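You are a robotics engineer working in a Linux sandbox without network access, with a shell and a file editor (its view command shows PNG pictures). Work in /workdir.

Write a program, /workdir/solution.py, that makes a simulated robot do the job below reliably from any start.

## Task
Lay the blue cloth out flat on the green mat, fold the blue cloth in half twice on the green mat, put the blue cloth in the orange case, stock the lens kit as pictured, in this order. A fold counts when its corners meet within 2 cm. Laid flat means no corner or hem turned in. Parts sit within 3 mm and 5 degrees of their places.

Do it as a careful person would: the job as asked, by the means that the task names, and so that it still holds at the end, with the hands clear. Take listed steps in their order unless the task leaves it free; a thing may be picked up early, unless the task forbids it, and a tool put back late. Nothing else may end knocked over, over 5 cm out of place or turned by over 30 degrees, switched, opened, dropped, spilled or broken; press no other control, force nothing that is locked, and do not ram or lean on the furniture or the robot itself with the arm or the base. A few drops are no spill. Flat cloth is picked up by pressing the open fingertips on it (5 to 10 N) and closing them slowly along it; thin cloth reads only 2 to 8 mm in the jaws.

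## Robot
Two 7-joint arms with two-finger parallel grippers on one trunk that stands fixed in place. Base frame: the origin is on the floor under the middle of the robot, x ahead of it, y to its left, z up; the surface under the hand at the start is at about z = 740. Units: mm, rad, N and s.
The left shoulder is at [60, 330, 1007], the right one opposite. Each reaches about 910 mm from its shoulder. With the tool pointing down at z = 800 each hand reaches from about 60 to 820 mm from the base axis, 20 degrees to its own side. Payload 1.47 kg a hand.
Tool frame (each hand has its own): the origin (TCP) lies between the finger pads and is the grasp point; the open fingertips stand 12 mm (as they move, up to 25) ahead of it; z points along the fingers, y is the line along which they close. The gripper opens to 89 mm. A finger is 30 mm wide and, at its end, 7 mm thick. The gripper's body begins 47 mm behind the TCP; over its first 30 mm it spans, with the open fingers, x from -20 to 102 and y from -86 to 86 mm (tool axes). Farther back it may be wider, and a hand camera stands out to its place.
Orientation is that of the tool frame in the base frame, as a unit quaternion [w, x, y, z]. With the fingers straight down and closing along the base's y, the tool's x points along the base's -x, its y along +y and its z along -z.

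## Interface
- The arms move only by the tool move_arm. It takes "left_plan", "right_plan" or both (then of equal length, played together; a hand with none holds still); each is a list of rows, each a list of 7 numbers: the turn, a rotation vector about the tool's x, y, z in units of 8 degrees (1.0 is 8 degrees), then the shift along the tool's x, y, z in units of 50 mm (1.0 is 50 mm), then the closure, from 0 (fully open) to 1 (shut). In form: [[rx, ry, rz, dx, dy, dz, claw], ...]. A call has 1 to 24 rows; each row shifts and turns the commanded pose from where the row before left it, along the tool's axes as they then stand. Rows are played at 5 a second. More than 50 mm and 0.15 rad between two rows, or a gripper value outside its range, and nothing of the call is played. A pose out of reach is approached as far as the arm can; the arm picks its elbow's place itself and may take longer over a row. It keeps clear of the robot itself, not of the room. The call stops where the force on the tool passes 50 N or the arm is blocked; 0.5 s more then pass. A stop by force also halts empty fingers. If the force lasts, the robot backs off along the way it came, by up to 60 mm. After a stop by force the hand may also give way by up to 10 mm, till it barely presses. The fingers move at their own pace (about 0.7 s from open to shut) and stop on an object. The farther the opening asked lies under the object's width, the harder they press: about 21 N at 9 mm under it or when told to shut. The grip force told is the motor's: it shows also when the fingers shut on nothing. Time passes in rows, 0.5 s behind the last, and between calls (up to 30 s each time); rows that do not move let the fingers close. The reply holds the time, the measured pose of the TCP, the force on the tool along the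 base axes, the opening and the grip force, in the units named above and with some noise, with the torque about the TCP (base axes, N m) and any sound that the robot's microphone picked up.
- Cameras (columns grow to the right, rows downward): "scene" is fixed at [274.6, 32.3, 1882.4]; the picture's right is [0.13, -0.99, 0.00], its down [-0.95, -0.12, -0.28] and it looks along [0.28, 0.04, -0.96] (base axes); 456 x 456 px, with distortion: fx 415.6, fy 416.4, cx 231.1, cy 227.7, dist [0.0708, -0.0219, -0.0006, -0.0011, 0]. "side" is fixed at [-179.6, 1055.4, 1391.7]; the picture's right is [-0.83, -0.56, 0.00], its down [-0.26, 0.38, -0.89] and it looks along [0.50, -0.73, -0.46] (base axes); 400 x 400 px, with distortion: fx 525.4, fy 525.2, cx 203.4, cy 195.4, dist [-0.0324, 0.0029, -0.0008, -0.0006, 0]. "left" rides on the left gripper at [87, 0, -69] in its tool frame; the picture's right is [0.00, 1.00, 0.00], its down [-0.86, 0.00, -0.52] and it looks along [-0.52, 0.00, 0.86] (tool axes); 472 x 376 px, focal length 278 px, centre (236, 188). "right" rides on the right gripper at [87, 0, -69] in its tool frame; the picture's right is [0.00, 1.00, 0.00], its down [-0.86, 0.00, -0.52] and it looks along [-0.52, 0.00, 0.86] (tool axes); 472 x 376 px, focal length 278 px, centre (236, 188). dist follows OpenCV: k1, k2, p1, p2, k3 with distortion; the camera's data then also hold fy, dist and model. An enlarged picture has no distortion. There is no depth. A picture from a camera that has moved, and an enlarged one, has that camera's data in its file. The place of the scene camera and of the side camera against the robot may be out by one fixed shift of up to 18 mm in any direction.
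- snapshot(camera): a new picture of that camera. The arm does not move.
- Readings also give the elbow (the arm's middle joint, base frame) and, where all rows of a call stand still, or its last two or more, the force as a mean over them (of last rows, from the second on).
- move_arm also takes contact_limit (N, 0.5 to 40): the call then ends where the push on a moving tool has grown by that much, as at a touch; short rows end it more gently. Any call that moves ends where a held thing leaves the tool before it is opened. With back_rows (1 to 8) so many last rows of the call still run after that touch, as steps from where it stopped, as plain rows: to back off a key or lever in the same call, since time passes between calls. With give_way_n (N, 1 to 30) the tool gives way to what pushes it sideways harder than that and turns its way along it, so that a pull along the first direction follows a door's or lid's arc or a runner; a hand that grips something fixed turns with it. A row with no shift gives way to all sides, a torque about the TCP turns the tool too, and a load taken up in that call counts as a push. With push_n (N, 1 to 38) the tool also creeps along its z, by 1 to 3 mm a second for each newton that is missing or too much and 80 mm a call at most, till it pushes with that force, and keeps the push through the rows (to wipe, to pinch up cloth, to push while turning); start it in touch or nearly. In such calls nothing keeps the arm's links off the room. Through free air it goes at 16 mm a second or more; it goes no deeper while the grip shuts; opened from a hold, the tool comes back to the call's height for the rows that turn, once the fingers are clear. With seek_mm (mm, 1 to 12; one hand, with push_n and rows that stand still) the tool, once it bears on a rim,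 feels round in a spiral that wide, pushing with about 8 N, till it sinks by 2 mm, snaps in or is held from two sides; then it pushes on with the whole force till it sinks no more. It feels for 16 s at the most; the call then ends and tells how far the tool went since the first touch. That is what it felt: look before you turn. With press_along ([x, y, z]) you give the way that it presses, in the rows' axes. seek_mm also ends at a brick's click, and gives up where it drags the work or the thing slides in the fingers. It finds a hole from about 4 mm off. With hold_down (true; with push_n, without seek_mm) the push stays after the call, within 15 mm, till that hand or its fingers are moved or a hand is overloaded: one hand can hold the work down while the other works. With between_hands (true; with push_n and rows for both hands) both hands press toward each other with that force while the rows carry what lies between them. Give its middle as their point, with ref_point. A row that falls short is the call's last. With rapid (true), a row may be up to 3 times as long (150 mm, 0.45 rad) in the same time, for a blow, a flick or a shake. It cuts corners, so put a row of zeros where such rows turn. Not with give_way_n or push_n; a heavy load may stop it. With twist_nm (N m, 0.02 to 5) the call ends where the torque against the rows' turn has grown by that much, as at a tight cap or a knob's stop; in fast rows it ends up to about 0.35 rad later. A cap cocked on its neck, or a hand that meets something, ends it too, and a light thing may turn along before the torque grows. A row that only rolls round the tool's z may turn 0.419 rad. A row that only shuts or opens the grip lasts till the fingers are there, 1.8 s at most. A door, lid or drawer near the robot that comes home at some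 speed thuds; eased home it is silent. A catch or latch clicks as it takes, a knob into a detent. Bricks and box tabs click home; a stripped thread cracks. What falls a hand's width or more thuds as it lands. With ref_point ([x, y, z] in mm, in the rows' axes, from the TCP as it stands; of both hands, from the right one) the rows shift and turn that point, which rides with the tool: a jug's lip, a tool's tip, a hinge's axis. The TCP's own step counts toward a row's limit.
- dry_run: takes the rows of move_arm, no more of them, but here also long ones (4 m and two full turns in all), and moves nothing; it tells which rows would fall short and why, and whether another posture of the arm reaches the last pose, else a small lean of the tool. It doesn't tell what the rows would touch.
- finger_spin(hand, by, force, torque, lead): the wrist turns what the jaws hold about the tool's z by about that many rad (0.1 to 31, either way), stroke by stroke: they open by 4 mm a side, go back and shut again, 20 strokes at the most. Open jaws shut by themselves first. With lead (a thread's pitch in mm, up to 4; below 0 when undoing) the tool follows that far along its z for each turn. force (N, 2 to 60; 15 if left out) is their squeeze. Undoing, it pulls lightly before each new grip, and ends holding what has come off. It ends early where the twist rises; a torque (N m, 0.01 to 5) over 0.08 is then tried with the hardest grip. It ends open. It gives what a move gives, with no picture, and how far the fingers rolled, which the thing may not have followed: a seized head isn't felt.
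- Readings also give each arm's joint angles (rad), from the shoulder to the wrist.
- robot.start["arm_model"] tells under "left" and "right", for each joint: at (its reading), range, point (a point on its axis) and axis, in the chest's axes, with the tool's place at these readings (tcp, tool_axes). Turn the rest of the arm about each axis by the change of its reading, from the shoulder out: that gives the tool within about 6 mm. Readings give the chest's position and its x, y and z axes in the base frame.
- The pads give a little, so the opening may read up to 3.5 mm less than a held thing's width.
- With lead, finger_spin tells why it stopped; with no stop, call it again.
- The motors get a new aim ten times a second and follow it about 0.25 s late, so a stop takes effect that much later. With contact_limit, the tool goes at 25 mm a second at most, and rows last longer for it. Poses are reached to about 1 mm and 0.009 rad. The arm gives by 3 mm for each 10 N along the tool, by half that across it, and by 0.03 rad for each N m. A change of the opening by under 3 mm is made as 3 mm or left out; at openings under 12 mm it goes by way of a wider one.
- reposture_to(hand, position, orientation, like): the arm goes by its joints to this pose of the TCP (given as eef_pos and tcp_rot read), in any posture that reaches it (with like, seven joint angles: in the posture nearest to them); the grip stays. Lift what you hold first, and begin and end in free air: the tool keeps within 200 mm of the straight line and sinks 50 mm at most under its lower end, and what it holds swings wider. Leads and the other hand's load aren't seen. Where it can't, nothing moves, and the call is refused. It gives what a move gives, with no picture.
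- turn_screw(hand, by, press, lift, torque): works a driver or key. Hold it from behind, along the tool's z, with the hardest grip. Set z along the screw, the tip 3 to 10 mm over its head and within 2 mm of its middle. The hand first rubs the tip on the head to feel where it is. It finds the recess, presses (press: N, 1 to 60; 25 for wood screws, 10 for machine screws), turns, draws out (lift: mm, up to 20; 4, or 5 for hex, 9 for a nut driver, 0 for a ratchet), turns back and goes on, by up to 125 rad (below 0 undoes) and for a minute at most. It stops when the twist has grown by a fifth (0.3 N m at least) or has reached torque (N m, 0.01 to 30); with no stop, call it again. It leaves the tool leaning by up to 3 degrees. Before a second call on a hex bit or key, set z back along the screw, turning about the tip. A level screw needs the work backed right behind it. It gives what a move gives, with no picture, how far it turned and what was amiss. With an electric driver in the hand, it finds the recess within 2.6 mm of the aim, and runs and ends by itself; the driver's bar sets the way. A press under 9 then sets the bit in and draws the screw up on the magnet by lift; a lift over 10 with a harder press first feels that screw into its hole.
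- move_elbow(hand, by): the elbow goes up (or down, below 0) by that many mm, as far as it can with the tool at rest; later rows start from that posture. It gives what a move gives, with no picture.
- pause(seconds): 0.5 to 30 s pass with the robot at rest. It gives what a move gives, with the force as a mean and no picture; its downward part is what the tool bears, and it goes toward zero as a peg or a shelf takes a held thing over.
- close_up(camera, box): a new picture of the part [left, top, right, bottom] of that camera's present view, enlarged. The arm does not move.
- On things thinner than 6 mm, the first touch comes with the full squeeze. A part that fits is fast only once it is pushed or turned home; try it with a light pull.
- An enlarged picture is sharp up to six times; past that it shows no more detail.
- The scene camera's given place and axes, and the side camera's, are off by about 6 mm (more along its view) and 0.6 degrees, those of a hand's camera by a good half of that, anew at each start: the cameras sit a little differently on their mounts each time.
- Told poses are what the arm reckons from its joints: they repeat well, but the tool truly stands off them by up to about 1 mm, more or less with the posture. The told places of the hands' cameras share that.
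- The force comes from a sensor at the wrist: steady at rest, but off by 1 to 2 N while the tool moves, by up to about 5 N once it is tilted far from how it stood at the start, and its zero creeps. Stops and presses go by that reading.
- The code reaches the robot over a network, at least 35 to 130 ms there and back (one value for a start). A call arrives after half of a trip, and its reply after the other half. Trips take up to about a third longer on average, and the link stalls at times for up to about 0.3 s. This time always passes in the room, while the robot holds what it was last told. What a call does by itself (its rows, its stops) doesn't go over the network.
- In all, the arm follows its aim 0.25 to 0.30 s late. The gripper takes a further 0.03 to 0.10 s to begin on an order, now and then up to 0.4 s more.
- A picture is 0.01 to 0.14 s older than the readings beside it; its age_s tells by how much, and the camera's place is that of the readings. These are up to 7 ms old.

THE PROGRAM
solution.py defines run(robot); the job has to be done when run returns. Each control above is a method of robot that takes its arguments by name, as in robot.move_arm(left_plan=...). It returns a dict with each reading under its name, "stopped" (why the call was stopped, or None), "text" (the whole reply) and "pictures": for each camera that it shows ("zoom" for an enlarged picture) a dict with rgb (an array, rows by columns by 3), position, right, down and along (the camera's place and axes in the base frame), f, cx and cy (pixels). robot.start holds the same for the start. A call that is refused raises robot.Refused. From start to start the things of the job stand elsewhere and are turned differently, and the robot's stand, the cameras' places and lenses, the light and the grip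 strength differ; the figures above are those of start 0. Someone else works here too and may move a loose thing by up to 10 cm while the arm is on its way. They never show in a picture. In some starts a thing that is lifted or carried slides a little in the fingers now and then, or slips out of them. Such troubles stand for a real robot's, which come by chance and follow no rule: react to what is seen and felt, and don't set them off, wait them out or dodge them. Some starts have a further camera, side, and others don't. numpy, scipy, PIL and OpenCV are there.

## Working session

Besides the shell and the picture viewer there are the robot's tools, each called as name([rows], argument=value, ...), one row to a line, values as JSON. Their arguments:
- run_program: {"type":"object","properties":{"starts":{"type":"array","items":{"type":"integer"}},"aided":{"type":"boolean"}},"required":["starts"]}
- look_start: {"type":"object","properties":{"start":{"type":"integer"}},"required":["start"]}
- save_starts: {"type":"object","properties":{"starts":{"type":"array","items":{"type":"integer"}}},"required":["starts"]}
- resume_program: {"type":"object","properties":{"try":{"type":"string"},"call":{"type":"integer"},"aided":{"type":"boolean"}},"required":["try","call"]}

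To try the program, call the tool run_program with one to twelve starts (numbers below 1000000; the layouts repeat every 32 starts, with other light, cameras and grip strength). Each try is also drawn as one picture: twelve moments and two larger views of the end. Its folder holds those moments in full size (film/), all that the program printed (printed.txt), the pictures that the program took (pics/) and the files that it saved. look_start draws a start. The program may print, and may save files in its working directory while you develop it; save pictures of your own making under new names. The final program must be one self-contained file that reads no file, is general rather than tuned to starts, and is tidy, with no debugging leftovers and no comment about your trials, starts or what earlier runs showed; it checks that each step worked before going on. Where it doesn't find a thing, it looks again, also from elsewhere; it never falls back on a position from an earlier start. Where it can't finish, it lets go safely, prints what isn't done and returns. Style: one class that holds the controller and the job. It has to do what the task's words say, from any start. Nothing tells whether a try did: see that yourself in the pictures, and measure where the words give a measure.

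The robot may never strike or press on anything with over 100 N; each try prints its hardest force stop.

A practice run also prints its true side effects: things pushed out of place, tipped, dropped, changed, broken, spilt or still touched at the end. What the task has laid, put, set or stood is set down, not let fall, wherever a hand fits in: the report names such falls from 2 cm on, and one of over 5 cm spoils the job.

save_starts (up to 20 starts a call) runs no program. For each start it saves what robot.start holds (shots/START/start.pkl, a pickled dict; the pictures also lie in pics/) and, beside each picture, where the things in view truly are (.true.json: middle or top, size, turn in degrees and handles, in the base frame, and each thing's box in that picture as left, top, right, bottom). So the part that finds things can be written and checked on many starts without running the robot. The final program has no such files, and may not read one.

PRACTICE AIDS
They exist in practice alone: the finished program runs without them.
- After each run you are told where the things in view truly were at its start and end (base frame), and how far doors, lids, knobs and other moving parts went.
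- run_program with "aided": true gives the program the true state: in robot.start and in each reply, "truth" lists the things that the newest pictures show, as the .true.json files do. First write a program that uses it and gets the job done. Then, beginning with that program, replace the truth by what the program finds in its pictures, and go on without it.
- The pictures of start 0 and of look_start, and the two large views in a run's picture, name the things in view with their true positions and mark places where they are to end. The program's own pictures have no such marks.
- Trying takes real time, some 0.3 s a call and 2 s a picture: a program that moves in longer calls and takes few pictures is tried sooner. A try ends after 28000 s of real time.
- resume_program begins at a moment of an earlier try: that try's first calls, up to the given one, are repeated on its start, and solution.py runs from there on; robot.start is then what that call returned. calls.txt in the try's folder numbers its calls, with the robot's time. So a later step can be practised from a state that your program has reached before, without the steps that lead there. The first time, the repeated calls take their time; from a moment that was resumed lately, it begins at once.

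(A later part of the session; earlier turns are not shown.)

```bash
cd /workdir; cat src/h_cloth.py
```

```text
    # ------------------------------------------------------------------------------ holding cloth

    def look_at_cloth(self):
        """The whole cloth as seen from above. It is sought first where it was left."""
        places = [self.cloth_place, self.work.centre, self.case.centre, self.work.at(0, 250), self.case.centre - [200, 0]]
        for _ in range(7):
            place = places.pop(0)
            hand, other = HANDS if place[1] > max(self.case.centre[1] + 110, -150) else HANDS[::-1]
            self.park(other)
            try:
                cloth = self.see_cloth(self.look_down(hand, place, 580, self.work.angle), place, 330)
            except Trouble:
                places.append(place)
                continue
            self.cloth_place = cloth.box().mean(0)
            if not cloth.cut_off or dist(place, self.cloth_place) < 20:
                return cloth
            places.insert(0, self.cloth_place)
        raise Trouble("the cloth is not to be seen")

    def cloth_below(self, hand):
        """The cloth as a hovering hand sees it round its fingertips."""
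        return self.see_cloth(self.picture(hand), tip_of(self.pose(hand)), 220)

    def holds_cloth(self, hand):
        return 0.7 < self.width(hand) < 30 and self.opening[hand] == 0

    def check_hold(self, *hands):
        for hand in hands:
            if not self.holds_cloth(hand):
                raise Trouble(f"the {hand} hand does not hold the cloth")

    def touch_down(self, clear, poses):
        """Bring the fingertips down at these poses till they touch, from that height on gently."""
        self.move(**{hand: self.way_to(hand, lifted(pose, clear)) for hand, pose in poses.items()})
        for hand, pose in poses.items():
            if not self.feel(hand, lifted(pose, -14), 2.5):
                raise Trouble("the fingers did not meet the table")

    def pinch(self, span=PINCH_SPAN, clear=20.0, drift=(0, 0), **poses):
        """Press the open fingertips on the cloth at these poses and gather it between them, drifting meanwhile."""
        self.opening.update({hand: span for hand in poses})
        self.touch_down(clear, poses)
        for _ in range(3):
            if max(tip_of(self.pose(hand))[2] for hand in poses) > TABLE + 5:
                self.play({hand: [self.row(hand)] * 3 for hand in poses}, push_n=7)
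        rows = {hand: [self.row(hand)] * 2 for hand in poses}
        for opening in np.linspace(span, 0, 10)[1:]:
            for hand in poses:
                self.opening[hand] = opening
                rows[hand].append(self.row(hand, shift=[*drift, 0] @ self.axes(hand) / 9))
        self.play({hand: rows[hand] + [self.row(hand)] * 2 for hand in poses}, push_n=7)
        for _ in range(2):
            if max(map(self.width, poses)) > 14:
                self.play({hand: [self.row(hand)] * 3 for hand in poses}, push_n=7)
        self.move(step=15, **{hand: self.raised(hand, 25) for hand in poses})
        self.check_hold(*poses)

    def can_pinch(self, point):
        """Whether the fingers have level ground round a point: on the mat, or on the floor of the case."""
        return point[0] > self.front + 28 and (self.case.outside(point, *CASE_HALF) > 38 or self.compartment().outside(point, 58, 58) < 0)

    def edge_pose(self, hand, point, along, inward):
        """The pose for a pinch that makes a tuck along the hem, just beyond a point of it."""
        point = point + 18 * along + (self.HEM + self.PINCH_SPAN / 2) * inward
        yaw = nearest(bearing(along), self.work.angle + 90, 180)
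        tilt, margin = self.lean_for(hand, yaw, point)
        if margin < 8 or not self.can_pinch(point):
            raise Trouble(f"the hem is out of the {hand} hand's reach")
        return tip_pose(point, 0, yaw, tilt)

    def carry(self, frame, sides, stations, step):
        """Take the hands abreast through stations (ahead, height, roll) of a place."""
        def poses(hand, tilt):
            return [tip_pose(frame.at(ahead, sides[hand]), height, frame.angle + 90, tilt, roll) for ahead, height, roll in stations]

        close = sides["left"] - sides["right"] < 240
        tilts = {"left": -8 if close else 0,
                 "right": max(np.arange(np.clip(self.pose("right")[4], 22 if close else 0, 40), 41, 2),
                              key=lambda tilt: min(20, *(reach_margin("right", pose) for pose in poses("right", tilt))))}
        self.move(step=step, **{hand: [within_reach(hand, pose) for pose in poses(hand, tilts[hand])] for hand in HANDS})
        self.check_hold(*sides)

    def hang(self, stations):
        """Lift the cloth by both hands and draw it taut between them; tell where they then are."""
        right, span = -122, dist(*(tip_of(self.pose(hand)) for hand in HANDS))
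        self.carry(self.work, {"right": right, "left": right + max(span - 30, 190)}, stations, 30)
        pose = self.pose("left")
        pose[:2] += (right + 400 - self.work.local(tip_of(pose))[1]) * self.work.left
        self.feel("left", pose, 2.5)
        self.check_hold(*HANDS)
        return {"right": right, "left": self.work.local(tip_of(self.pose("left")))[1] - 5}

    def shake(self):
        """Flap the hanging cloth, so that what clings to it falls free."""
        swings = [35, 35, -35, -35, 35, 35, -35, -35, 0, 0, 0]
        self.play({hand: [self.row(hand, shift=[*swing * self.work.ahead, 0] @ self.axes(hand)) for swing in swings] for hand in HANDS})
        self.check_hold(*HANDS)

    def lay_away(self):
        """Hang the cloth and lay it down away from the robot, so that its free edge lies near."""
        sides = self.hang([(-90, 300, 0), (-245, 300, 0)])
        self.note("span", sides["left"] - sides["right"], self.width("left"), self.width("right"))
        if self.shaking:
            self.shake()
        self.carry(self.work, sides, [(-245, 280, 0), (-100, 210, 0), (125, 10, 0)], 25)
        self.free_side = NEAR

    def lay_toward(self):
        """Hang the cloth and lay it down toward the robot, so that its free edge lies far."""
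        sides = self.hang([(-40, 280, -15), (130, 280, -35)])
        self.carry(self.work, sides, [(130, 255, -35), (40, 215, -35), (-110, 70, -20), (-165, 35, 0)], 20)
        self.opening.update({hand: FULL_OPENING for hand in HANDS})
        self.move(step=10, **{hand: self.pose(hand) - [*(30 * self.work.ahead), 0, 0, 0, 0] for hand in HANDS})
        self.free_side = FAR

    def slide(self, strokes_by_hand):
        """Press the shut fingertips on the cloth and slide them; a stroke is a point, a shift and a yaw."""
        poses = {hand: tip_pose(point, 0, yaw, self.lean_for(hand, yaw, point, point + shift)[0])
                 for hand, (point, shift, yaw) in strokes_by_hand.items()}
        self.opening.update({hand: 0 for hand in poses})
        self.touch_down(25, poses)
        steps = int(max(np.linalg.norm(shift) for _, shift, _ in strokes_by_hand.values()) / 9) + 2
        self.play({hand: [self.row(hand)] * 2 + [self.row(hand, shift=[*shift / steps, 0] @ self.axes(hand))] * steps + [self.row(hand)]
                   for hand, (_, shift, _) in strokes_by_hand.items()}, push_n=3)
        self.move(**{hand: self.raised(hand, 130) for hand in poses})

    def drag(self, cloth, side):
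        """Slide the spread cloth by two corners; this pulls out ridges and tucks behind them."""
        work = self.work
        length = np.clip(CLOTH_SIDE / 2 - np.max(work.local(cloth.outline)[:, 0] * side), 65, 140)
        outwards = {hand: side * work.ahead + left * work.left for hand, left in SIDE.items()}
        points = {hand: cloth.farthest(outward) - 20 * outward for hand, outward in outwards.items()}
        if side == NEAR:
            length = min(length, min(point[0] for point in points.values()) - self.front - 12)
        if length > 25:
            self.slide({hand: (points[hand], length * (side * work.ahead + 0.04 * left * work.left), work.angle + 90)
                        for hand, left in SIDE.items()})

    def stretch(self, cloth):
        """Slide the corner that lies worst, and the one opposite, out to where they belong."""
        tips, square = cloth.flat_corners(self.work.angle)
        worst = np.argmax(np.linalg.norm(square - tips, axis=1))
        pair, strokes_by_hand = sorted([worst, (worst + 2) % 4], key=lambda index: -square[index] @ self.work.left), {}
        for hand, index in zip(HANDS, pair):
            outward = unit(square[index] - square.mean(0))
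            yaw = nearest(bearing(outward) + 90, azimuth(hand, tips[index]), 180)
            strokes_by_hand[hand] = tips[index] - 16 * outward, square[index] - tips[index] + 3 * outward, yaw
        self.slide(strokes_by_hand)

    def slip_off(self, *hands):
        """Open the leaning fingers a little and draw them back off the cloth."""
        self.set_jaws(**{hand: 24 for hand in hands})
        self.move(step=15, **{hand: self.pose(hand) - [*45 * self.axes(hand)[:, 2], 0, 0, 0] for hand in hands})

    def put_cloth_down(self):
        """Lay whatever the hands hold of the cloth on the mat, let go, and lift the hands clear."""
        work, holding = self.work, [hand for hand in HANDS if self.holds_cloth(hand)]
        crowded = self.state.get("stopped") or "other arm" in self.state.get("text", "")
        if any(tip_of(self.pose(hand))[2] > TABLE + 45 for hand in holding):
            hand, other = HANDS if "left" in holding else HANDS[::-1]
            self.set_jaws(**{other: FULL_OPENING})
            self.step_aside(other)
            self.park(other)
            stations = [(-130, 400), (-110, 280), (70, 20)]
            self.move(step=30, **{hand: [self.raised(hand, 350)] + [self.reaching(hand, work.at(ahead, 0), height, work.angle + 45)
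                                                                    for ahead, height in stations]})
            self.cloth_place, holding = work.centre, [hand]
        if holding:
            self.set_jaws(**{hand: self.PINCH_SPAN + 15 for hand in holding})
        if crowded:
            self.step_aside("right")
        low = [hand for hand in HANDS if tip_of(self.pose(hand))[2] < TABLE + 120]
        if low:
            self.move(**{hand: self.raised(hand, 130) for hand in low})
        self.opening.update({hand: FULL_OPENING for hand in HANDS})

    # ------------------------------------------------------------------------------ laying flat

    def pinch_best(self, hand, points, costs, yaw, least_tilt=0):
        """Pinch the cloth at the best of these points that the hand can get at."""
        for point in points[np.argsort(costs)[:200]]:
            tilt, margin = self.lean_for(hand, yaw, point) if self.can_pinch(point) else (0, 0)
            if margin > 10:
                return self.pinch(clear=35, **{hand: tip_pose(point, 0, yaw, max(tilt, least_tilt, key=abs))})
        raise Trouble("the cloth is out of reach")

    def take_anywhere(self, hand, cloth):
        """Lift the cloth, by its likeliest corner if the hand can get at that."""
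        grips = [(corner.doubt, corner.point + np.clip(corner.clean - 18, 34, 46) * corner.inward, corner.inward)
                 for corner in cloth.corners]
        grips += [(20 + depth / 10, point + depth * inward, inward)
                  for depth in (30, 60) for point, inward in map(cloth.along_outline, cloth.outline[::45])]
        for doubt, point, inward in sorted(grips, key=lambda grip: grip[0] + self.chance.uniform(0, 1)):
            yaw = nearest(bearing(inward) + 90, azimuth(hand, point) + 30 * SIDE[hand], 180)
            tilt, margin = self.lean_for(hand, yaw, point)
            if margin > 10 and self.can_pinch(point):
                self.note("doubt", doubt)
                self.pinch(clear=60, **{hand: tip_pose(point, 0, yaw, tilt)})
                return self.move(step=35, **{hand: self.raised(hand, 110)})
        raise Trouble("the cloth is out of reach")

    def draw_out(self, cloth):
        """Hang the cloth from the left hand and lay it out in a line. What hung lowest, a corner, trails last."""
        work = self.work
        self.park("right")
        self.take_anywhere("left", cloth)
        stations = [(-80, -40, 310), (-120, -175, 435), (-115, -165, 400), (60, 235, 25)]
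        way = [within_reach("left", tip_pose(work.at(ahead, side), height, work.angle + 60)) for ahead, side, height in stations]
        self.move(step=35, left=way[:2])
        self.check_hold("left")
        self.move(step=25, left=way[2:])
        self.check_hold("left")

    def unfurl(self, cloth):
        """Take what hangs lowest with one hand after the other, till they hold neighbouring corners and the cloth falls open."""
        work = self.work
        self.draw_out(cloth)
        held = tip_of(self.pose("left"))[:2]
        cloth = self.see_cloth(self.look_from("right", work.at(-90, -110), 360, work.at(-50, -10)), work.at(-40, 0), 250)
        tip = max(cloth.outline, key=lambda point: dist(point, held))
        self.note("length", dist(tip, held), self.width("left"))
        if dist(tip, held) < 265:
            self.cloth_place = (tip + held) / 2
            return
        points, depths, _ = cloth.inner_points()
        away = np.linalg.norm(points - tip, axis=1)
        self.pinch_best("right", points, away + 9 * np.maximum(away - 52, 0) - 4 * np.minimum(depths, 30), work.angle + 66, 25)
        for _ in range(3):
            self.lay_away()
            if self.width("right") > self.TWO_LAYERS:
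                return
            self.set_jaws(left=self.PINCH_SPAN + 15)
            cloth = self.see_cloth(self.look_down("left", work.at(-20, 40), 520, work.angle), work.centre, 300)
            self.note("area", cloth.area / 900)
            if cloth.is_spread() or cloth.offers_hem(work.angle, NEAR):
                self.put_cloth_down()
                return self.lay_anew(self.look_at_cloth())
            # With both fingers on smooth cloth well inside the outline, only the top layer comes up.
            points, depths, clearances = cloth.inner_points()
            away = np.linalg.norm(points - tip_of(self.pose("right"))[:2], axis=1)
            costs = (work.local(points) @ [1, 0.15] + np.maximum(220 - away, 0) + 6 * np.maximum(180 - away, 0)
                     - 3 * np.minimum(depths, 55) - 4 * np.minimum(depths, 30) - 5 * np.minimum(clearances, 36))
            self.pinch_best("left", points, costs, work.angle + 120, -12)
        self.lay_away()

    def lay_anew(self, cloth):
        """Take the cloth by the corners of its free edge, lay it down from the other side and pull it smooth."""
        side, square = self.free_side, cloth.frame(self.work.angle)
        corners = cloth.side_corners(square, side)
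        self.pinch(**{hand: self.edge_pose(hand, corners[hand], -left * square.left, -side * square.ahead) for hand, left in SIDE.items()})
        (self.lay_toward if side == NEAR else self.lay_away)()
        self.put_cloth_down()
        cloth = self.look_at_cloth()
        if cloth.is_spread():
            self.drag(cloth, self.free_side)

    def open_cloth(self, cloth, afresh):
        """One go at opening the cloth further; `afresh` rules out the grips that only improve on how it lies."""
        self.cloth_place = self.work.centre
        if self.case.outside(cloth.centre, *CASE_HALF) < 20:
            self.park("left")
            self.take_anywhere("right", cloth)
        elif afresh or not (cloth.is_spread() or cloth.area > 0.57 * CLOTH_SIDE ** 2 and cloth.offers_hem(self.work.angle, self.free_side)):
            self.unfurl(cloth)
        elif cloth.outline[:, 0].min() < self.front + 5:
            self.drag(cloth, FAR)
        else:
            self.lay_anew(cloth)
```

```bash
cd /workdir; cat src/i_fold.py src/g_parts.py
```

```text
    # ------------------------------------------------------------------------------ folding

    def toe_pose(self, ahead, side, height):
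        """The pose at the brink for the open right hand, leaning toward the table, with its lower fingertip at that place."""
        forward, up = self.TOE_SPAN / 2 * heading(self.TOE_LEAN)
        return rolled_pose(self.brink.at(ahead + forward, side), height + up, 0, self.TOE_LEAN, -90)

    def feel_brink(self):
        """Find the table's front edge with a fingertip."""
        side = 15 - CLOTH_SIDE / 2
        self.opening["right"] = self.TOE_SPAN
        self.park("left")
        self.move(step=30, right=self.way_to("right", self.toe_pose(-35, side, -26)))
        goal = self.toe_pose(20, side, -26)
        if not self.feel("right", goal, 2.5, step=4):
            raise Trouble("the fingertip did not meet the table's edge")
        self.brink = Frame(self.brink.at(18 + self.pose("right")[0] - goal[0], 0), 0)
        self.move(step=30, right=[self.toe_pose(-25, side, height) for height in (-26, 130)])

    def clamp_overhang(self, side):
        """Slip the right hand's lower finger under the cloth that overhangs the brink, and shut the upper one on it."""
        self.opening["right"] = self.TOE_SPAN
        self.move(right=self.way_to("right", self.toe_pose(-35, side, 10)))
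        self.move(step=10, right=[self.toe_pose(ahead, side, -30) for ahead in (-35, -2)])
        self.move(step=5, right=[self.toe_pose(-2, side, -5), self.toe_pose(1, side, 3)])
        rows = []
        for opening in np.linspace(self.TOE_SPAN, 0, 11)[1:]:
            self.opening["right"] = opening
            rows.append(self.row("right", shift=(0, self.TOE_SPAN / 20, 0)))
        self.play({"right": rows + [self.row("right")] * 3})
        self.check_hold("right")

    def scoop(self, hand, edge, inward, depth, tilt=0):
        """Take an edge of the cloth: one finger presses that far inside it, and the other sweeps the edge up to it."""
        span = depth + 10
        yaw = nearest(bearing(inward) + 90, 0, 180)
        pose = tip_pose(edge + (depth - span / 2) * inward, 0, yaw, tilt, 4 * np.sign(heading(yaw + 90) @ inward))
        self.pinch(span, 25, span / 2 * inward, **{hand: pose})

    def fold_once(self, cloth):
        """Lift the flat cloth by its middle line, and lay it down with one end of its hems over the table's edge."""
        square, sides, poses = cloth.frame(self.work.angle), {hand: 128 * left for hand, left in SIDE.items()}, {}
        self.opening.update({hand: FULL_OPENING for hand in HANDS})
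        self.move(**{hand: self.way_to(hand, self.reaching(hand, square.at(0, side), 150, square.angle + 90))
                     for hand, side in sides.items()})
        for hand, side in sides.items():
            below = self.cloth_below(hand)
            far, near = (below.edge(square, 0, sign, side - 8 * SIDE[hand]) for sign in (FAR, NEAR))
            hem = below.edge(square, 1, SIDE[hand], 0)
            if abs(far + near) > 30 or abs(hem - side) > 40:
                raise Trouble("the cloth does not lie where it did")
            middle = (far + near) / 2 if abs(far - near - CLOTH_SIDE) < 8 else 0
            poses[hand] = self.reaching(hand, square.at(middle, hem - 22 * SIDE[hand]), 0, square.angle + 90)
        self.pinch(**poses)
        sides = {hand: left * dist(*map(tip_of, poses.values())) / 2 for hand, left in SIDE.items()}
        self.move(step=20, **{hand: self.raised(hand, 150) for hand in HANDS})
        self.carry(self.brink, sides, [(-25, 160, 0), (-25, 75, 0)], 25)
        self.carry(self.strip_place(self.brink), sides, [(60, 70, 20), (102, 52, 30), (134, 18, 32)], 15)
        self.cloth_place = self.brink.at(80, 0)
        self.slip_off(*HANDS)

    def measure_strip(self, cloth):
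        """The middle of the once folded cloth's crease, and how far its ends lie from there."""
        rough = cloth.frame(self.SLANT)
        self.move(left=self.way_to("left", tip_pose(rough.at(50, 0), 150, rough.angle)))
        below = self.cloth_below("left")
        crease = [rough.at(below.edge(rough, 0, FAR, side), side) for side in (-90, 90)]
        strip = Frame(np.mean(crease, 0), bearing(crease[1] - crease[0]) - 90)
        right, left = (below.edge(strip, 1, sign, -100) for sign in (-1, 1))
        if abs(left - right - CLOTH_SIDE) > 14 or dist(strip.at(-CLOTH_SIDE / 4, 0), rough.centre) > 25:
            raise Trouble("the cloth does not lie where it did")
        strip = Frame(strip.at(0, (left + right) / 2), strip.angle)
        return strip, (right - left) / 2, below.edge(strip, 1, -1, -25)

    def fold_again(self, cloth):
        """Take the folded cloth's right end by both its corners, and turn it over onto the left end."""
        strip, hem_end, crease_end = self.measure_strip(cloth)
        overhang, side = self.brink.local(strip.at(-CLOTH_SIDE / 2, hem_end))
        self.note(strip, hem_end, crease_end, overhang)
        if not -42 < overhang < -13:
            raise Trouble("the corner does not lie just over the table's edge")
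        self.move(left=self.way_to("left", self.reaching("left", strip.at(30, -60), 190, strip.angle)))
        self.clamp_overhang(side + 9)
        tilt = self.lean_for("left", strip.angle, strip.at(-20, crease_end), strip.at(-20, -crease_end))[0]
        self.scoop("left", strip.at(-20, crease_end), strip.left, 30, tilt)
        corner, crease = strip.local(self.brink.at(1, side + 9)), np.array([-20, crease_end + 30])
        facing = next((facing for facing in (strip.angle, 0, 10) if reach_margin(
            "right", rolled_pose(strip.at(*corner * [1, -1]), 14, facing, self.TOE_LEAN, 90)) > 20), 20)
        # The share of the way, the height, the right wrist's roll and the left hand's lean. The top half is laid
        # a little too far, because towing draws it back.
        stations = [(0.02, 25, -75, 0), (0.16, 65, -40, 0), (0.32, 90, -15, 5), (0.5, 100, 0, 10),
                    (0.68, 85, 20, 20), (0.85, 55, 55, 28), (0.99, 28, 80, 30), (1.04, 14, 90, 30)]
        self.move(step=15,
                  right=[rolled_pose(strip.at(*corner * [1, 1 - 2 * share] - [3 * share, 0]), height, share * facing, self.TOE_LEAN, turn)
                         for share, height, turn, _ in stations],
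                  left=[tip_pose(strip.at(*crease * [1, 1 - 2 * share]), height, strip.angle, tilt, -lean)
                        for share, height, _, lean in stations])
        self.check_hold(*HANDS)
        self.cloth_place, self.spine_side = strip.at(-CLOTH_SIDE / 4, CLOTH_SIDE / 4), strip.angle - 90
        self.slip_off(*HANDS)

    def put_in_case(self, cloth):
        """Tow the folded cloth by its closed corner over the case's rim and down into its compartment.

        Pulled along that diagonal, all four layers trail alike and their corners stay together.
        """
        piece = cloth.frame(self.spine_side)

        def poses(corner, tilt):
            return [tip_pose(place.centre, height, place.angle + 90, tilt) for place, height in self.course(corner)]

        corner = Frame(piece.at(CLOTH_SIDE / 4, CLOTH_SIDE / 4), piece.angle + 45)
        tilt = next((tilt for tilt in range(0, 40, 4) if min(reach_margin("right", pose) for pose in poses(corner, tilt)) > 25), 40)
        self.park("left")
        self.move(right=self.way_to("right", tip_pose(piece.at(20, 20), 130, corner.angle + 90, tilt)))
        below = self.cloth_below("right")
        if dist(below.frame(piece.angle).centre, piece.centre) > 15:
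            raise Trouble("the cloth does not lie where it did")
        corner = Frame(piece.at(below.edge(piece, 0, FAR, 40), below.edge(piece, 1, 1, 40)), corner.angle)
        self.scoop("right", corner.centre, -corner.ahead, self.BITE, tilt)
        self.move(step=16, right=poses(corner, tilt)[1:])
        self.check_hold("right")
        self.cloth_place = self.compartment().centre
        self.slip_off("right")

    def lies_on_mat(self, cloth):
        x, y = cloth.outline.T
        return x.min() > self.front + 3 and y.max() < self.left_edge - 3 and self.case.outside(cloth.outline, *CASE_HALF).min() > 0

    def lies_in_case(self, cloth):
        return self.compartment().outside(cloth.outline, 99, 99).max() < 0

    def pack_cloth(self):
        """Look at the cloth and take it one step further, till it lies folded in the case."""
        folds, setbacks, smoothings = 0, 0, 0
        for _ in range(self.goes):
            cloth = self.look_at_cloth()
            if folds and not cloth.is_folded(folds):
                folds = folds - 1 if cloth.is_folded(folds - 1) else 0
            if folds == 2 and self.lies_in_case(cloth):
                return
            if setbacks > 1 or folds == 2 and self.case.outside(cloth.outline, *CASE_HALF).min() < 0:
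                folds = 0
            try:
                if folds == 2:
                    self.put_in_case(cloth)
                elif folds == 1:
                    folds = 2
                    self.fold_again(cloth)
                elif cloth.is_folded(0, min(2 * smoothings, 6)) and self.lies_on_mat(cloth) and setbacks < 2:
                    folds = 1
                    self.fold_once(cloth)
                else:
                    smoothings += cloth.area > 0.9 * CLOTH_SIDE ** 2
                    self.open_cloth(cloth, afresh=setbacks > 1)
                setbacks = 0
            except Trouble as trouble:
                self.tell(f"Handling the cloth: {trouble}.")
                setbacks += 1
            self.put_cloth_down()
        raise Trouble("the cloth did not get folded and into the case")

    # ------------------------------------------------------------------------------ the whole job

    def prepare(self):
        """Get to know the cameras and the table, and clear the room that the cloth needs."""
        for hand in HANDS:
            self.take_easy_posture(hand)
        for hand in HANDS:
            self.calibrate(hand)
        cloth = self.survey()
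        self.cloth_place, self.work, self.brink = cloth.centre, self.choose_work_place(), self.choose_brink()
        self.make_room(cloth)
        self.feel_brink()

    def run(self):
        self.prepare()
        self.pack_cloth()
        self.stock()
    # ------------------------------------------------------------------------------ the parts

    def others(self, part):
        """The rims of the parts other than this one."""
        return np.concatenate([circle(point, 0, other.radius, 12)[:, :2] for other, point in self.parts.items() if other != part])

    def grip_yaw(self, part, point, tilt):
        """The yaw that leaves the fingers most room round a part."""
        rims = np.vstack([self.others(part), border(self.case.corners(*CASE_HALF), 20)])
        outward = azimuth("right", point)

        def merit(yaw):
            room = Frame(point, yaw).outside(rims, 17 + tilt / 2, part.radius + 26).min()
            reach = reach_margin("right", grip_pose(point, CARRY + part.grip_height, yaw, tilt))
            return min(room, 15) + min(reach, 20) - 0.03 * abs(yaw - outward)

        return max(outward + np.arange(-90, 91, 10), key=merit)

    def hover(self, part, point, yaw, tilt):
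        """Bring the right hand to the height at which it carries a part, above a point."""
        pose = grip_pose(point, CARRY + part.grip_height, yaw, tilt)
        self.move(right=[self.raised("right", tip_of(pose)[2] - TABLE), pose])

    def locate(self, part, tilt):
        """Hover over a part and find its exact place; tell the yaw to take it with."""
        for _ in range(5):
            aim = self.parts[part]
            yaw = self.grip_yaw(part, aim, tilt)
            self.opening["right"] = FULL_OPENING
            self.hover(part, aim, yaw, tilt)
            point, score = find_part(self.picture("right"), part, aim, 120)
            if score < (0.6 if dist(point, aim) < 15 else 0.95):
                self.search_part(part)
                continue
            self.parts[part] = point
            if dist(point, aim) < 15:
                exact = fit_part(self.zoom("right", point, part.height), part, point)
                self.parts[part] = point if exact is None else exact
                return yaw
        raise Trouble(f"the {part.name} is not where it seemed to be")

    def holds(self, part):
        return self.opening["right"] == 0 and -9 < self.width("right") - 2 * part.radius < 3

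    def check_part(self, part):
        if not self.holds(part):
            raise Trouble(f"the {part.name} is not in the fingers")

    def pick(self, part, tilt):
        """Take a standing part with the right hand and lift it."""
        yaw = self.locate(part, tilt)
        point = self.parts[part]
        self.opening["right"] = 2 * part.radius + 22
        self.move(step=20, right=grip_pose(point, part.height + 25, yaw, tilt))
        if self.feel("right", grip_pose(point, part.grip_height, yaw, tilt), 4):
            raise Trouble(f"the fingers met something at the {part.name}")
        self.set_jaws(right=0)
        self.check_part(part)
        self.move(step=25, right=lifted(self.pose("right"), CARRY))
        return yaw

    def bring(self, part, point, yaw, tilt):
        self.move(step=30, right=grip_pose(point, CARRY + part.grip_height, yaw, tilt))
        self.check_part(part)

    def release(self, part):
        """Open the fingers a little and lift them off a part."""
        self.set_jaws(right=2 * part.radius + 14)
        pose = self.pose("right")
        self.move(step=20, right=lifted(pose, max(TABLE + CARRY + part.grip_height - tip_of(pose)[2] - 12, 0)))

    def stand(self, part, point, yaw, tilt):
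        """Set the held part down on the mat."""
        self.bring(part, point, yaw, tilt)
        self.move(step=20, right=grip_pose(point, part.grip_height + 30, yaw, tilt))
        self.feel("right", grip_pose(point, part.grip_height - 8, yaw, tilt), 3)
        self.parts[part] = point
        self.release(part)

    def free_spot(self, part, cloth):
        """A place on the mat where a part is in nothing's way."""
        spots = grid(self.mat(0).mean(0) - [150, 0], (120, (self.left_edge - self.right_edge) / 2 - 30), (10, 10))
        spots = spots[[reach_margin("right", grip_pose(spot, CARRY + part.grip_height, 0, 0)) > 20 for spot in spots]]
        rooms = [self.out_of_the_way(spots, cloth), gaps(spots, self.others(part)) - 40, gaps(spots, self.obstacles) - 45,
                 self.case.outside(spots, *CASE_HALF) - 45, spots[:, 0] - self.front - 25, spots[:, 1] - self.right_edge - 25]
        return spots[np.argmax(np.min(rooms, 0))]

    def make_room(self, cloth):
        """Stand aside the parts that are in the cloth's way."""
        def stand_aside(part):
            tilt = self.lean_for("right", azimuth("right", self.parts[part]), self.parts[part], height=CARRY + part.grip_height)[0]
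            self.pick(part, tilt)
            spot = self.free_spot(part, cloth)
            self.stand(part, spot, self.grip_yaw(part, spot, tilt), tilt)

        for part in sorted(PARTS, key=lambda part: self.out_of_the_way(self.parts[part], cloth)):
            if self.out_of_the_way(self.parts[part], cloth) < 0:
                self.persist(f"Moving the {part.name} aside", 4, lambda: stand_aside(part), lambda: self.release(part))
        self.park("right")

    def hole(self, part):
        return self.case.at(HOLE_ROW, part.hole)

    def sight_hole(self, part, yaw, tilt):
        """Bring the held part over its hole and find the hole's exact place; tell the yaw to set it in with."""
        for _ in range(4):
            yaw, hole = nearest(self.case.angle + 90, yaw, 180), self.hole(part)
            self.bring(part, hole, yaw, tilt)
            exact = fit_hole(self.zoom("right", hole, FOAM_TOP), part, hole)
            if exact is not None:
                self.case = Frame(self.case.centre + exact - hole, self.case.angle)
                return yaw
            self.move(step=30, right=self.raised("right", 280))
            case, score = find_case(self.picture("right"), self.case.centre, 130)
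            if score > 1.2:
                self.case = case
        raise Trouble(f"the hole for the {part.name} is not to be seen")

    def sink(self, part, yaw, tilt):
        """Lower the held part into its hole, tapping round that place where it meets the foam.

        A part that has slid in the fingers lands early in the hole too: a tap beside the hole tells which it was.
        """
        rings = [radius * heading(angle) for radius, step in ((0, 360), (1.3, 60), (2.5, 30)) for angle in range(0, 360, step)]
        foam, clear = 0.0, FOAM_TOP + 26
        for offset in [rings[0], 8 * self.case.ahead, *rings]:
            floor = grip_pose(self.hole(part) + offset, CASE_FLOOR + part.grip_height, yaw, tilt)
            self.move(step=15, right=[lifted(self.pose("right"), floor[2] + clear - self.pose("right")[2]), lifted(floor, clear)])
            self.feel("right", lifted(floor, -4), 2.5, step=4)
            self.check_part(part)
            level = self.pose("right")[2] - floor[2]
            if level < max(foam - 14, 5):
                return
            foam, clear = max(foam, level), max(foam, level) + (5 if foam else 26)
        raise Trouble(f"the {part.name} does not go into its hole")

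    def seat(self, part):
        """Take a part and set it into its hole in the foam."""
        hole, height = self.hole(part), CARRY + part.grip_height
        yaw = nearest(self.case.angle + 90, azimuth("right", hole), 180)
        tilt = max(self.lean_for("right", azimuth("right", self.parts[part]), self.parts[part], height=height)[0],
                   self.lean_for("right", yaw, hole, height=height)[0])
        self.pick(part, tilt)
        self.sink(part, self.sight_hole(part, yaw, tilt), tilt)
        self.parts[part] = self.hole(part)
        self.release(part)
        self.check_seat(part)

    def check_seat(self, part):
        view = self.zoom("right", self.hole(part), CASE_FLOOR + part.height)
        point, score = find_part(view, part, self.hole(part), 20, CASE_FLOOR)
        if score < 0.5 or dist(point, self.hole(part)) > 4.5:
            raise Trouble(f"the {part.name} does not sit in its hole")

    def stock(self):
        for part in PARTS:
            self.persist(f"Stocking the {part.name}", 4, lambda: self.seat(part), lambda: self.release(part))
        self.park("right")

    def persist(self, step, tries, attempt, tidy):
        """Try a step till it works, tidying up after each try that does not."""
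        for _ in range(tries):
            try:
                return attempt()
            except Trouble as trouble:
                self.tell(f"{step}: {trouble}.")
                tidy()
        raise Trouble(f"{step} did not work")
```

```bash
cd /workdir; cat src/c_kit.py; cat tools/dev.py tools/lib.py tools/mk.sh
```

```text
# ---------------------------------------------------------------------------------- the kit

# Colours against that of the mat: the logarithms of red/green, blue/green and brightness, and their leeway.
GREEN = (0.0, 0.0, -0.1), (0.10, 0.10, 0.6)
BLUE = (-0.19, 0.62, -0.2), (0.2, 0.22, 0.8)
ORANGE = (0.97, -0.38, -0.2), (0.2, 0.28, 0.5)
GREY = (0.29, 0.26, -0.2), (0.1, 0.08, 0.35)
WHITE = (0.32, 0.20, 0.62), (0.08, 0.06, 0.33)
CREAM = (0.33, 0.09, 0.58), (0.08, 0.06, 0.33)
GLASS = (0.15, 0.24, 0.48), (0.08, 0.07, 0.33)
TEAL = (-0.48, 0.23, -0.07), (0.22, 0.10, 0.33)
DARK_TEAL = (-0.5, 0.13, -0.7), (0.28, 0.13, 0.6)
BROWN = (0.48, -0.2, -0.9), (0.25, 0.22, 0.5)
YELLOW = (0.43, -0.8, -0.4), (0.14, 0.38, 0.6)
RED = (1.0, -0.03, -0.9), (0.3, 0.17, 0.5)
BLACK = (0.15, 0.1, -1.4), (0.2, 0.2, 0.4)

CASE_HALF = (140.0, 100.0)
CASE_FLOOR = 4.0
FOAM_TOP = 24.5
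COMPARTMENT = -38.5
HOLE_ROW = 98.2
CARRY = 100.0


@dataclass(frozen=True)
class Part:
    """A round part that stands upright, and its hole in the foam."""
    name: str
    height: float
    radius: float
    top_radius: float
    grip_height: float
    top: tuple
    body: tuple
    hole: float
    hole_radius: float


PARTS = (Part("lens fluid bottle", 75.7, 16.0, 9.1, 42.0, WHITE, BROWN, 72.6, 17.0),
         Part("swab tube", 81.5, 13.5, 13.5, 72.0, WHITE, YELLOW, 33.6, 14.0),
         Part("tissue pot", 45.7, 19.5, 19.5, 41.0, TEAL, DARK_TEAL, -8.2, 20.0),
         Part("pen torch", 63.6, 9.5, 9.3, 55.0, CREAM, RED, -46.2, 9.9),
         Part("pocket microscope", 48.3, 12.5, 10.1, 42.0, GLASS, BLACK, -77.1, 11.4))


def find_mount(picture):
    """How a hand's camera truly sits, from the outline of the open fingers; None if that does not show."""
    edges = [((15.3, 51.9, 8), (15.3, 51.9, -4)), ((15.3, 47.2, 10.3), (15.3, 50.9, 10.3)),
             ((11, 44.35, 10.45), (-11, 44.35, 10.45)), ((-14.15, 44.35, 6), (-14.15, 44.35, -18))]
    fingers = np.concatenate([strokes(np.linspace(*edge, 14) * [1, side, 1]) for edge in edges for side in (1, -1)])
    fingers, view = (fingers - CAMERA_IN_TOOL) @ CAMERA_AXES, View(picture)

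    def outline(mount):
        return view.eye + (fingers - mount[:3]) @ Rotation.from_rotvec(mount[3:], degrees=True).as_matrix() @ view.axes.T

    shifts = grid([0, 0, 0], [13.5, 13.5, 12], [1.5, 1.5, 3])
    shift = shifts[view.likeliest(view.eye + (fingers[::3] - shifts[:, None, None]) @ view.axes.T)]
    mount, share = view.fit(outline, np.r_[shift, 0, 0, 0], np.repeat([5, 0.2], 3), (6, 4, 2.5, 2))
    return mount if share > 0.7 else None


def find_green(picture):
    """The colour in which a picture shows the mat; None if it shows too little of it."""
    pixels = picture["rgb"].reshape(-1, 3).astype(float)
    r, g, b = pixels.T
    mat = (g > 1.12 * r) & (g > 1.05 * b) & (g > 40)
    return np.median(pixels[mat], 0) if mat.mean() > 0.08 else None


def find_part(view, part, middle, half, base=0.0):
    """Where a part stands in this view, on a level `base` above the table, and how sure that is."""
    step = 1.0 if np.max(half) < 200 else 1.5
    top = view.plan(middle, half, TABLE + base + part.height, step)
    foot = view.plan(middle, half, TABLE + base + 22, step)
    like_top = top.match(part.top)
    filled = top.mean_round(like_top, 0.8 * part.top_radius)
    body = np.clip(foot.mean_round(foot.match(part.body), part.radius + 2) / 0.2, 0, 1)
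    score = filled * (1 + 0.5 * body) - top.mean_round(like_top, part.top_radius + 4, part.top_radius + 1)
    score = cv2.GaussianBlur(score, (0, 0), 1.0)
    return top.points(score == score.max())[0], float(score.max())


def fit_part(view, part, point, base=0.0):
    """The exact place of a part from the rim of its top; None if no such rim shows there."""
    scale = view.focal / np.linalg.norm(view.eye - [*point, TABLE + base + part.height])
    point, share = view.fit(lambda centre: strokes(circle(centre, TABLE + base + part.height, part.top_radius)),
                            point, np.full(2, 3.0), np.maximum(np.array([1.8, 1.2, 0.8]) * scale, 1.5))
    return point if share > 0.45 else None


def find_case(view, middle, half):
    """The case's frame, with the foam at its front end, and how sure that is."""
    plan = view.plan(middle, np.add(half, 200), TABLE + FOAM_TOP, 1.5)
    orange, grey = plan.match(ORANGE), plan.match(GREY)
    holes = [np.concatenate([circle((HOLE_ROW, part.hole), 0, part.hole_radius + more, 5)[1:, :2] for part in PARTS]) for more in (-3, 3)]
    signs = [(orange, border(Frame(np.array([COMPARTMENT, 0]), 0).corners(93, 90), 7)),
             (-orange - grey / 2, border(Frame(np.zeros(2), 0).corners(*np.add(CASE_HALF, 5)), 7)),
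             (grey - orange, grid([HOLE_ROW, 0], [33, 88], [66, 22])), (-grey / 2, holes[0]), (grey / 2, holes[1])]
    places, angles, step = grid(middle, np.broadcast_to(half, 2), (9, 9)), np.arange(-180, 180, 6), 9.0
    share = plan.sample(cv2.blur(orange, (130, 130)), places)
    places = places[share >= 0.25 * share.max()]
    for _ in range(3):
        scores = np.zeros((len(angles), len(places)))
        for layer, spots in signs:
            layers = cv2.GaussianBlur(np.dstack([layer, plan.seen.astype(np.float32)]), (0, 0), 0.7 + step / 4)
            for score, angle in zip(scores, angles):
                total, seen = plan.sample(layers, places[:, None] + Frame(np.zeros(2), angle).at(*spots.T)).mean(1).T
                score += total / np.maximum(seen, 0.4)
        angle, place = np.unravel_index(np.argmax(scores), scores.shape)
        case, step = Frame(places[place], float(angles[angle])), step / 3
        places, angles = grid(case.centre, (5 * step, 5 * step), (step, step)), case.angle + np.arange(-5, 6) * step / 1.5
    return case, float(scores.max())


def fit_hole(view, part, point):
    """The exact place of a part's empty hole, from its rim and the edge of its floor; None if it does not show."""
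    rim, floor = (strokes(circle((0, 0), TABLE + level, part.hole_radius)) for level in (FOAM_TOP, CASE_FLOOR))
    through = view.on_level(view.project(floor.mean(1) + [*point, 0]), TABLE + FOAM_TOP)
    edges = np.concatenate([rim, floor[np.linalg.norm(through - point, axis=1) < part.hole_radius - 2]])
    places = grid([*point, 0], [10, 10, 0], [0.8, 0.8, 1])
    guess = places[view.likeliest(edges + places[:, None, None]), :2]
    point, share = view.fit(lambda centre: edges + [*centre, 0], guess, np.full(2, 2.0), (5, 4))
    return point if share > 0.6 else None


# ---- development harness
import time as _time
np.set_printoptions(precision=1,suppress=True,linewidth=220)
def _rect(c,size,yaw): return Frame(np.array(c[:2],float),yaw).corners(size[0]/2,size[1]/2)
class Dev(Job):
    def __init__(s,robot):
        super().__init__(robot); s.f=open('log.txt','w'); s.T={}; s.n=0; s.shots=0; s.t0=_time.time(); s.upd(robot.start)
        if 'left_eef_pos' not in s.state: s.act('pause',seconds=.5)
        for h in HANDS:
            if s.width(h)<12: s.opening[h]=0
            elif s.width(h)<85: s.opening[h]=s.width(h)
    def upd(s,r):
        for x in r.get('truth',[]) or []: s.T[x['name']]=x
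    def log(s,*a): print(*a,file=s.f,flush=True)
    def act(s,control,**k):
        r=super().act(control,**k); s.n+=1; s.upd(r)
        import sys; fr=sys._getframe(1); names=[]
        while fr and len(names)<9:
            if fr.f_code.co_name not in('<lambda>','play','travel','act','run','<module>','<listcomp>','<dictcomp>') and 'self' in fr.f_locals and isinstance(fr.f_locals['self'],Job): names.append(fr.f_code.co_name)
            fr=fr.f_back
        if control=='pause': pass
        elif 'left_eef_pos' in r:
            hs=[h for h in HANDS if h+'_plan' in k or k.get('hand')==h]
            s.log(s.n,'t%.0f'%r['time'],'<'.join(names[:3]),*['%s%s F%s w%.1f q%s'%(h[0].upper(),np.round(np.r_[tip_of(s.pose(h))-[0,0,740],s.pose(h)[3:]]).astype(int).tolist(),np.round(r[h+'_contact_force']).astype(int).tolist(),r[h+'_width'],np.round(r[h+'_joint angles'],1)[[0,1,2,4,6]].tolist()) for h in hs],(r['stopped'] or '')[:100],*__import__('re').findall(r'[^\n.]*short[^\n]{0,140}',r['text'])[:1])
        else:
            c=[x for x in r.get('truth',[]) or [] if x['name']=='blue cloth']
            s.log(s.n,control,*([np.array(c[0]['own_corners']).astype(int).tolist(),c[0]['lies_open'],c[0]['top_z']] if c else []))
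        return r
    def sink(s,part,yaw,tilt):
        t=s.T[part.name]; g=s.pose('right')[:3]+13*s.axes('right')[:,2]; c=s.T['lens kit case']; F=Frame(g[:2],yaw)
        s.log('## inhand',part.name,F.local(t['centre']),'z %.1f'%(t['foot_top_z'][0]+part.grip_height-g[2]),'tilt',t['tilt'],'hole err',F.local(s.hole(part))-F.local(Frame(np.array(c['centre'][:2]),c['yaw']).at(HOLE_ROW,part.hole)))
        n=s.n
        try: super().sink(part,yaw,tilt)
        finally: s.taps.append((s.n-n)//2); s.log('## taps',(s.n-n)//2)
    taps=[]
    story=[]
    def tell(s,t): s.log('## TELL',t); s.story.append('!')
    def note(s,*a):
        if isinstance(a[0],str): s.story.append('%s%d'%(a[0][0],a[1])+''.join('/%.0f'%x for x in a[2:]))
        s.log('## note',*[round(x,1) if isinstance(x,float) else x for x in a])
    def look_at_cloth(s):
        if s.state['time']>getattr(s,'limit',1e9): raise TimeoutError
        cl=super().look_at_cloth(); t=s.T.get('blue cloth')
        if t:
            g=tgaps(s); b=cl.box(); s.last=(t['lies_open'],g)
            s.log('## LOOK open %.2f gaps'%t['lies_open'],g,'sides',sides(cl),'gap %.0f'%gaps(border(b,30),cl.outline).max(),'area %.2f'%(cl.area/9e4),[k for k in range(3) if cl.is_folded(k)],'top',t['top_z']-740)
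            s.story.append('%d'%(t['lies_open']*100) if g[1]>45 else '[%d]'%g[1] if g[-1]>70 else '[[%d]]'%g[-1])
            if g[1]<45:
                F=cl.frame(s.SLANT); C=np.array(t['own_corners']); s.log('## corners',np.round(np.c_[F.local(C),C[:,2]-740]).astype(int).tolist(),F,'case',s.compartment().local(F.centre))
            if g[1]<45: s.keep('fold',cl=cl.outline,truth=t,view=s.zoomed(cl))
        return cl
    def rel(s,F):
        r=rel(s,F); s.story.append(r)
        if getattr(s,'pics',0): side(s)
        return r
    def zoomed(s,cl): return None
    kept=[]
    def keep(s,name,**k):
        import pickle; s.kept.append((name,s.n,k)); pickle.dump(s.kept,open('kept.pkl','wb'))
    def save(s,name,im): s.shots+=1; cv2.imwrite('v%02d_%d_%s.jpg'%(s.shots,s.n,name),im)
    def show(s,cl,name):
        im=cl.plan.rgb[:,:,::-1].copy(); im=np.clip(im*(150/max(np.percentile(im,90),1)),0,255).astype(np.uint8)
        P=lambda p:tuple(int(round(v)) for v in cl.plan.pixels(p))
        if 'blue cloth' in s.T:
            for t in s.T['blue cloth']['own_corners']: cv2.circle(im,P(t),6,(255,255,255),1)
        if s.work: cv2.polylines(im,[np.array([P(p) for p in s.work.corners(150,150)])],True,(90,90,90),1)
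        H,W=im.shape[:2]; im=np.ascontiguousarray(im.transpose(1,0,2)[::-1,::-1])
        if 'blue cloth' in s.T: cv2.putText(im,'%.2f'%s.T['blue cloth']['lies_open'],(5,W-10),cv2.FONT_HERSHEY_SIMPLEX,1,(255,255,255),2)
        s.save(name,im)
    def true_layout(s):
        T=s.T; m=T['green mat']; M=_rect(m['top'],m['size'],m['yaw']); c=T['lens kit case']; s.case=Frame(np.array(c['centre'][:2]),c['yaw'])
        s.front,s.right_edge,s.left_edge=M[:,0].min(),M[:,1].min(),M[:,1].max()
        l=T.get('leaflet',{'centre':[m['top'][0]+205,m['top'][1]-200],'size':[420,193],'yaw':-90})
        s.obstacles=np.vstack([border(_rect(l['centre'],l['size'],l['yaw']),30),border(s.case.corners(*CASE_HALF),20)])
        s.parts={p:np.array(T[p.name]['centre'][:2]) for p in PARTS if p.name in T}
        s.work=s.choose_work_place(); s.brink=s.choose_brink(); s.log('work',s.work,s.brink)
_dev=[]
_init=Cloth.__init__
def _traced(self,*a,**k):
    _init(self,*a,**k)
    if _dev:
        import sys; _dev[0].show(self,sys._getframe(2).f_code.co_name[:12])
Cloth.__init__=_traced
def dev(robot):
    j=Dev(robot); _dev.append(j); return j
def resumed(robot):
    j=dev(robot); j.cameras={h:(np.zeros(6),np.array([92.,120,95])) for h in HANDS}; j.act('snapshot',camera='scene'); j.true_layout()
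    for h in HANDS: robot.start.setdefault('pictures',{}).setdefault(h,j.act('snapshot',camera=h)['pictures'][h])
    return j

def _story(name,letter):
    old=getattr(Job,name)
    def new(s,*a,**k):
        if hasattr(s,'story'): s.story.append(letter); s.log('## '+name)
        return old(s,*a,**k)
    setattr(Job,name,new)
for _n,_l in dict(draw_out='D',lay_away='A',lay_toward='T',drag='g',fold_once='F',fold_again='G',put_in_case='C',take_easy_posture='e',stand='m',seat='s').items(): _story(_n,_l)
def guarded(j,f):
    try: f()
    except Exception as e:
        import traceback; j.log(traceback.format_exc()); j.story.append(repr(e))
    print(' '.join(j.story),'%.0fs'%(_time.time()-j.t0))
def verdict(j):
    j.park(*HANDS); j.act('snapshot',camera='scene'); c=j.T['lens kit case']; C=Frame(np.array(c['centre'][:2]),c['yaw'])
    R=[(np.round(C.local(j.T[p.name]['centre'])-[HOLE_ROW,p.hole]).astype(int).tolist(),int(j.T[p.name]['foot_top_z'][0]-740),j.T[p.name]['tilt']) for p in PARTS if p.name in j.T]; j.log('## parts',R)
    j.story.append('ok%d/%d gap%d t%d'%(sum(np.hypot(*a)<3.1 and z<7 and t<5 for a,z,t in R),len(R),tgaps(j)[-1],j.state['time']))
def tgaps(j):
    C=np.array(j.T['blue cloth']['own_corners']); return sorted(int(np.linalg.norm(C[a]-C[b])) for a in range(4) for b in range(a))
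def sides(cl): b=cl.box(); return np.round([dist(b[0],b[1]),dist(b[1],b[2])]).tolist()
def side(j): j.act('close_up',camera='side',box=getattr(j,"sb",[20,110,220,310]))
def cl_loc(j,name,F):
    j.act('snapshot',camera='scene'); C=np.array(j.T['blue cloth']['own_corners']); L=np.c_[F.local(C),C[:,2]-740]
    j.log('##',name,np.round(L-[*L.mean(0)[:2],0]).astype(int).tolist(),'mean',L.mean(0)[:2].round(),'max',tgaps(j)[-1],'top',j.T['blue cloth']['top_z']-740); return tgaps(j)[-1]
def dry_path(j,hand,poses):
    p,ax=j.pose(hand)[:3],j.axes(hand); rows=[]
    for P in poses:
        new=tool_axes(*P[3:]); rows.append(j.row(hand,Rotation.from_matrix(ax.T@new).as_rotvec(),ax.T@(P[:3]-p))); p,ax=P[:3],new
    return j.robot.dry_run(**{hand+'_plan':rows})
def slide_test(j,tilt,depth,stations,way,hand='right',pics=False,lean=0):
    cloth=j.look_at_cloth(); piece=cloth.frame(j.spine_side); j.park('left')
    j.move(right=j.way_to(hand,tip_pose(piece.at(30,0),130,piece.angle+90,tilt))); below=j.cloth_below(hand)
    spine=piece.at(below.edge(piece,0,FAR,0),np.mean([below.edge(piece,1,sign,30) for sign in (1,-1)]))
    g=[cl_loc(j,'before',piece)]; j.scoop(hand,spine,-piece.ahead,depth,tilt); g.append(cl_loc(j,'scooped',piece))
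    if pics: side(j)
    for a,s,h,*r in stations:
        j.move(step=15,right=tip_pose(way.at(a,s),h,way.angle+90,tilt,*r)); g.append(cl_loc(j,'at %d'%a,way))
        if pics: side(j)
    j.slip_off(hand); j.put_cloth_down(); g.append(cl_loc(j,'free',way)); j.story.append(str(g))
    if pics: side(j)
    j.cloth_place=way.at(a-50,s); j.spine_side=way.angle
def rel(j,F):
    j.act('snapshot',camera='scene'); L=F.local(np.array(j.T['blue cloth']['own_corners']))
    return '(%d,%d|%d)'%(*np.round((L[1]+L[2]-L[0]-L[3])/2),tgaps(j)[-1])
def slide_rel(j,tilt,depth,moves,hand='right'):
    cloth=j.look_at_cloth(); piece=cloth.frame(j.spine_side); j.park('left')
    j.move(right=j.way_to(hand,tip_pose(piece.at(30,0),130,piece.angle+90,tilt))); below=j.cloth_below(hand)
    spine=piece.at(below.edge(piece,0,FAR,0),np.mean([below.edge(piece,1,sign,30) for sign in (1,-1)]))
    g=[rel(j,piece)]; j.scoop(hand,spine,-piece.ahead,depth,tilt); g.append('s'+rel(j,piece)); p=spine-depth*piece.ahead; F=Frame(p,-90)
    for legs in moves:
        j.move(step=15,right=[tip_pose(F.at(a,s),h,t,tilt) for a,s,h,t in legs]); g.append(rel(j,Frame(p,legs[-1][3]-90)))
    j.slip_off(hand); j.put_cloth_down(); g.append('f'+rel(j,F)); j.log('## RES',tilt,depth,*g)
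    j.cloth_place=F.at(legs[-1][0]-50,legs[-1][1]); j.spine_side=-90
def corner_carry(j,dest,side_,L=None,pics=True):
    B=j.brink; j.clamp_overhang(side_); g=[cl_loc(j,'clamped',B)]; P=Frame(B.at(1,side_),0); d=np.array([1,-1])/2**.5
    def R(F,u,h,t,r=33): return tip_pose(F.at(*(u*d)),h,F.angle-90,t,r)
    j.move(step=15,right=[R(P,0,25,0),R(P,40,100,20),R(P,110,180,35,20),R(P,150,240,40,15)]); g.append(cl_loc(j,'hang',B)); side(j)
    j.move(step=25,right=R(dest,185,240,40,15)); side(j)
    j.move(step=15,right=[R(dest,185,195,40,15),R(dest,130,160,35,22)]); side(j)
    j.move(step=15,right=[R(dest,60,95,20,30),R(dest,15,35,5),R(dest,0,12,0)]); g.append(cl_loc(j,'laid',B)); side(j)
    j.slip_off('right'); j.put_cloth_down(); g.append(cl_loc(j,'free',B)); side(j); j.story.append(str(g)); j.cloth_place=dest.at(70,-70); j.look_at_cloth()
def tow(start,angle,h0,pts,L=114):
    out=[]; p=np.array([*start,h0],float)
    for q in pts:
        q=np.array(q,float); n=int(np.linalg.norm(q-p)/14)+1; d=(q-p)/n; leg=[]
        for i in range(n):
            p=p+d; angle+=np.degrees(d[:2]@heading(angle+90)/L); leg.append((p[:2],p[2],angle))
        out.append(leg)
    return out
def tow_rel(j,tilt,depth,pts,hand='right',L=114,pics=False):
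    cloth=j.look_at_cloth(); piece=cloth.frame(j.spine_side); j.park('left')
    j.move(right=j.way_to(hand,tip_pose(piece.at(30,0),130,piece.angle+90,tilt))); below=j.cloth_below(hand)
    spine=piece.at(below.edge(piece,0,FAR,0),np.mean([below.edge(piece,1,sign,30) for sign in (1,-1)]))
    g=[rel(j,piece)]; j.scoop(hand,spine,-piece.ahead,depth,tilt); g.append('s'+rel(j,piece)); p=spine-depth*piece.ahead
    for leg in tow(p,piece.angle,25,pts,L):
        j.move(step=16,right=[tip_pose(q,h,a+90,tilt) for q,h,a in leg]); F=Frame(leg[-1][0],leg[-1][2]); g.append('%d'%F.angle+rel(j,F)+'%d'%F.local(np.array(j.T['blue cloth']['own_corners']).mean(0))[1])
        if pics: side(j)
    j.slip_off(hand); j.put_cloth_down(); g.append('f'+rel(j,F)); j.log('## RES',tilt,depth,*g)
    if pics: side(j)
    j.cloth_place=F.at(-50,0); j.spine_side=F.angle
#!/bin/bash
cd /workdir; cat src/[a-y]_*.py tools/dev.py tools/lib.py ${1:-exp.py} > solution.py; python3 -c "import ast;ast.parse(open('solution.py').read())"
```

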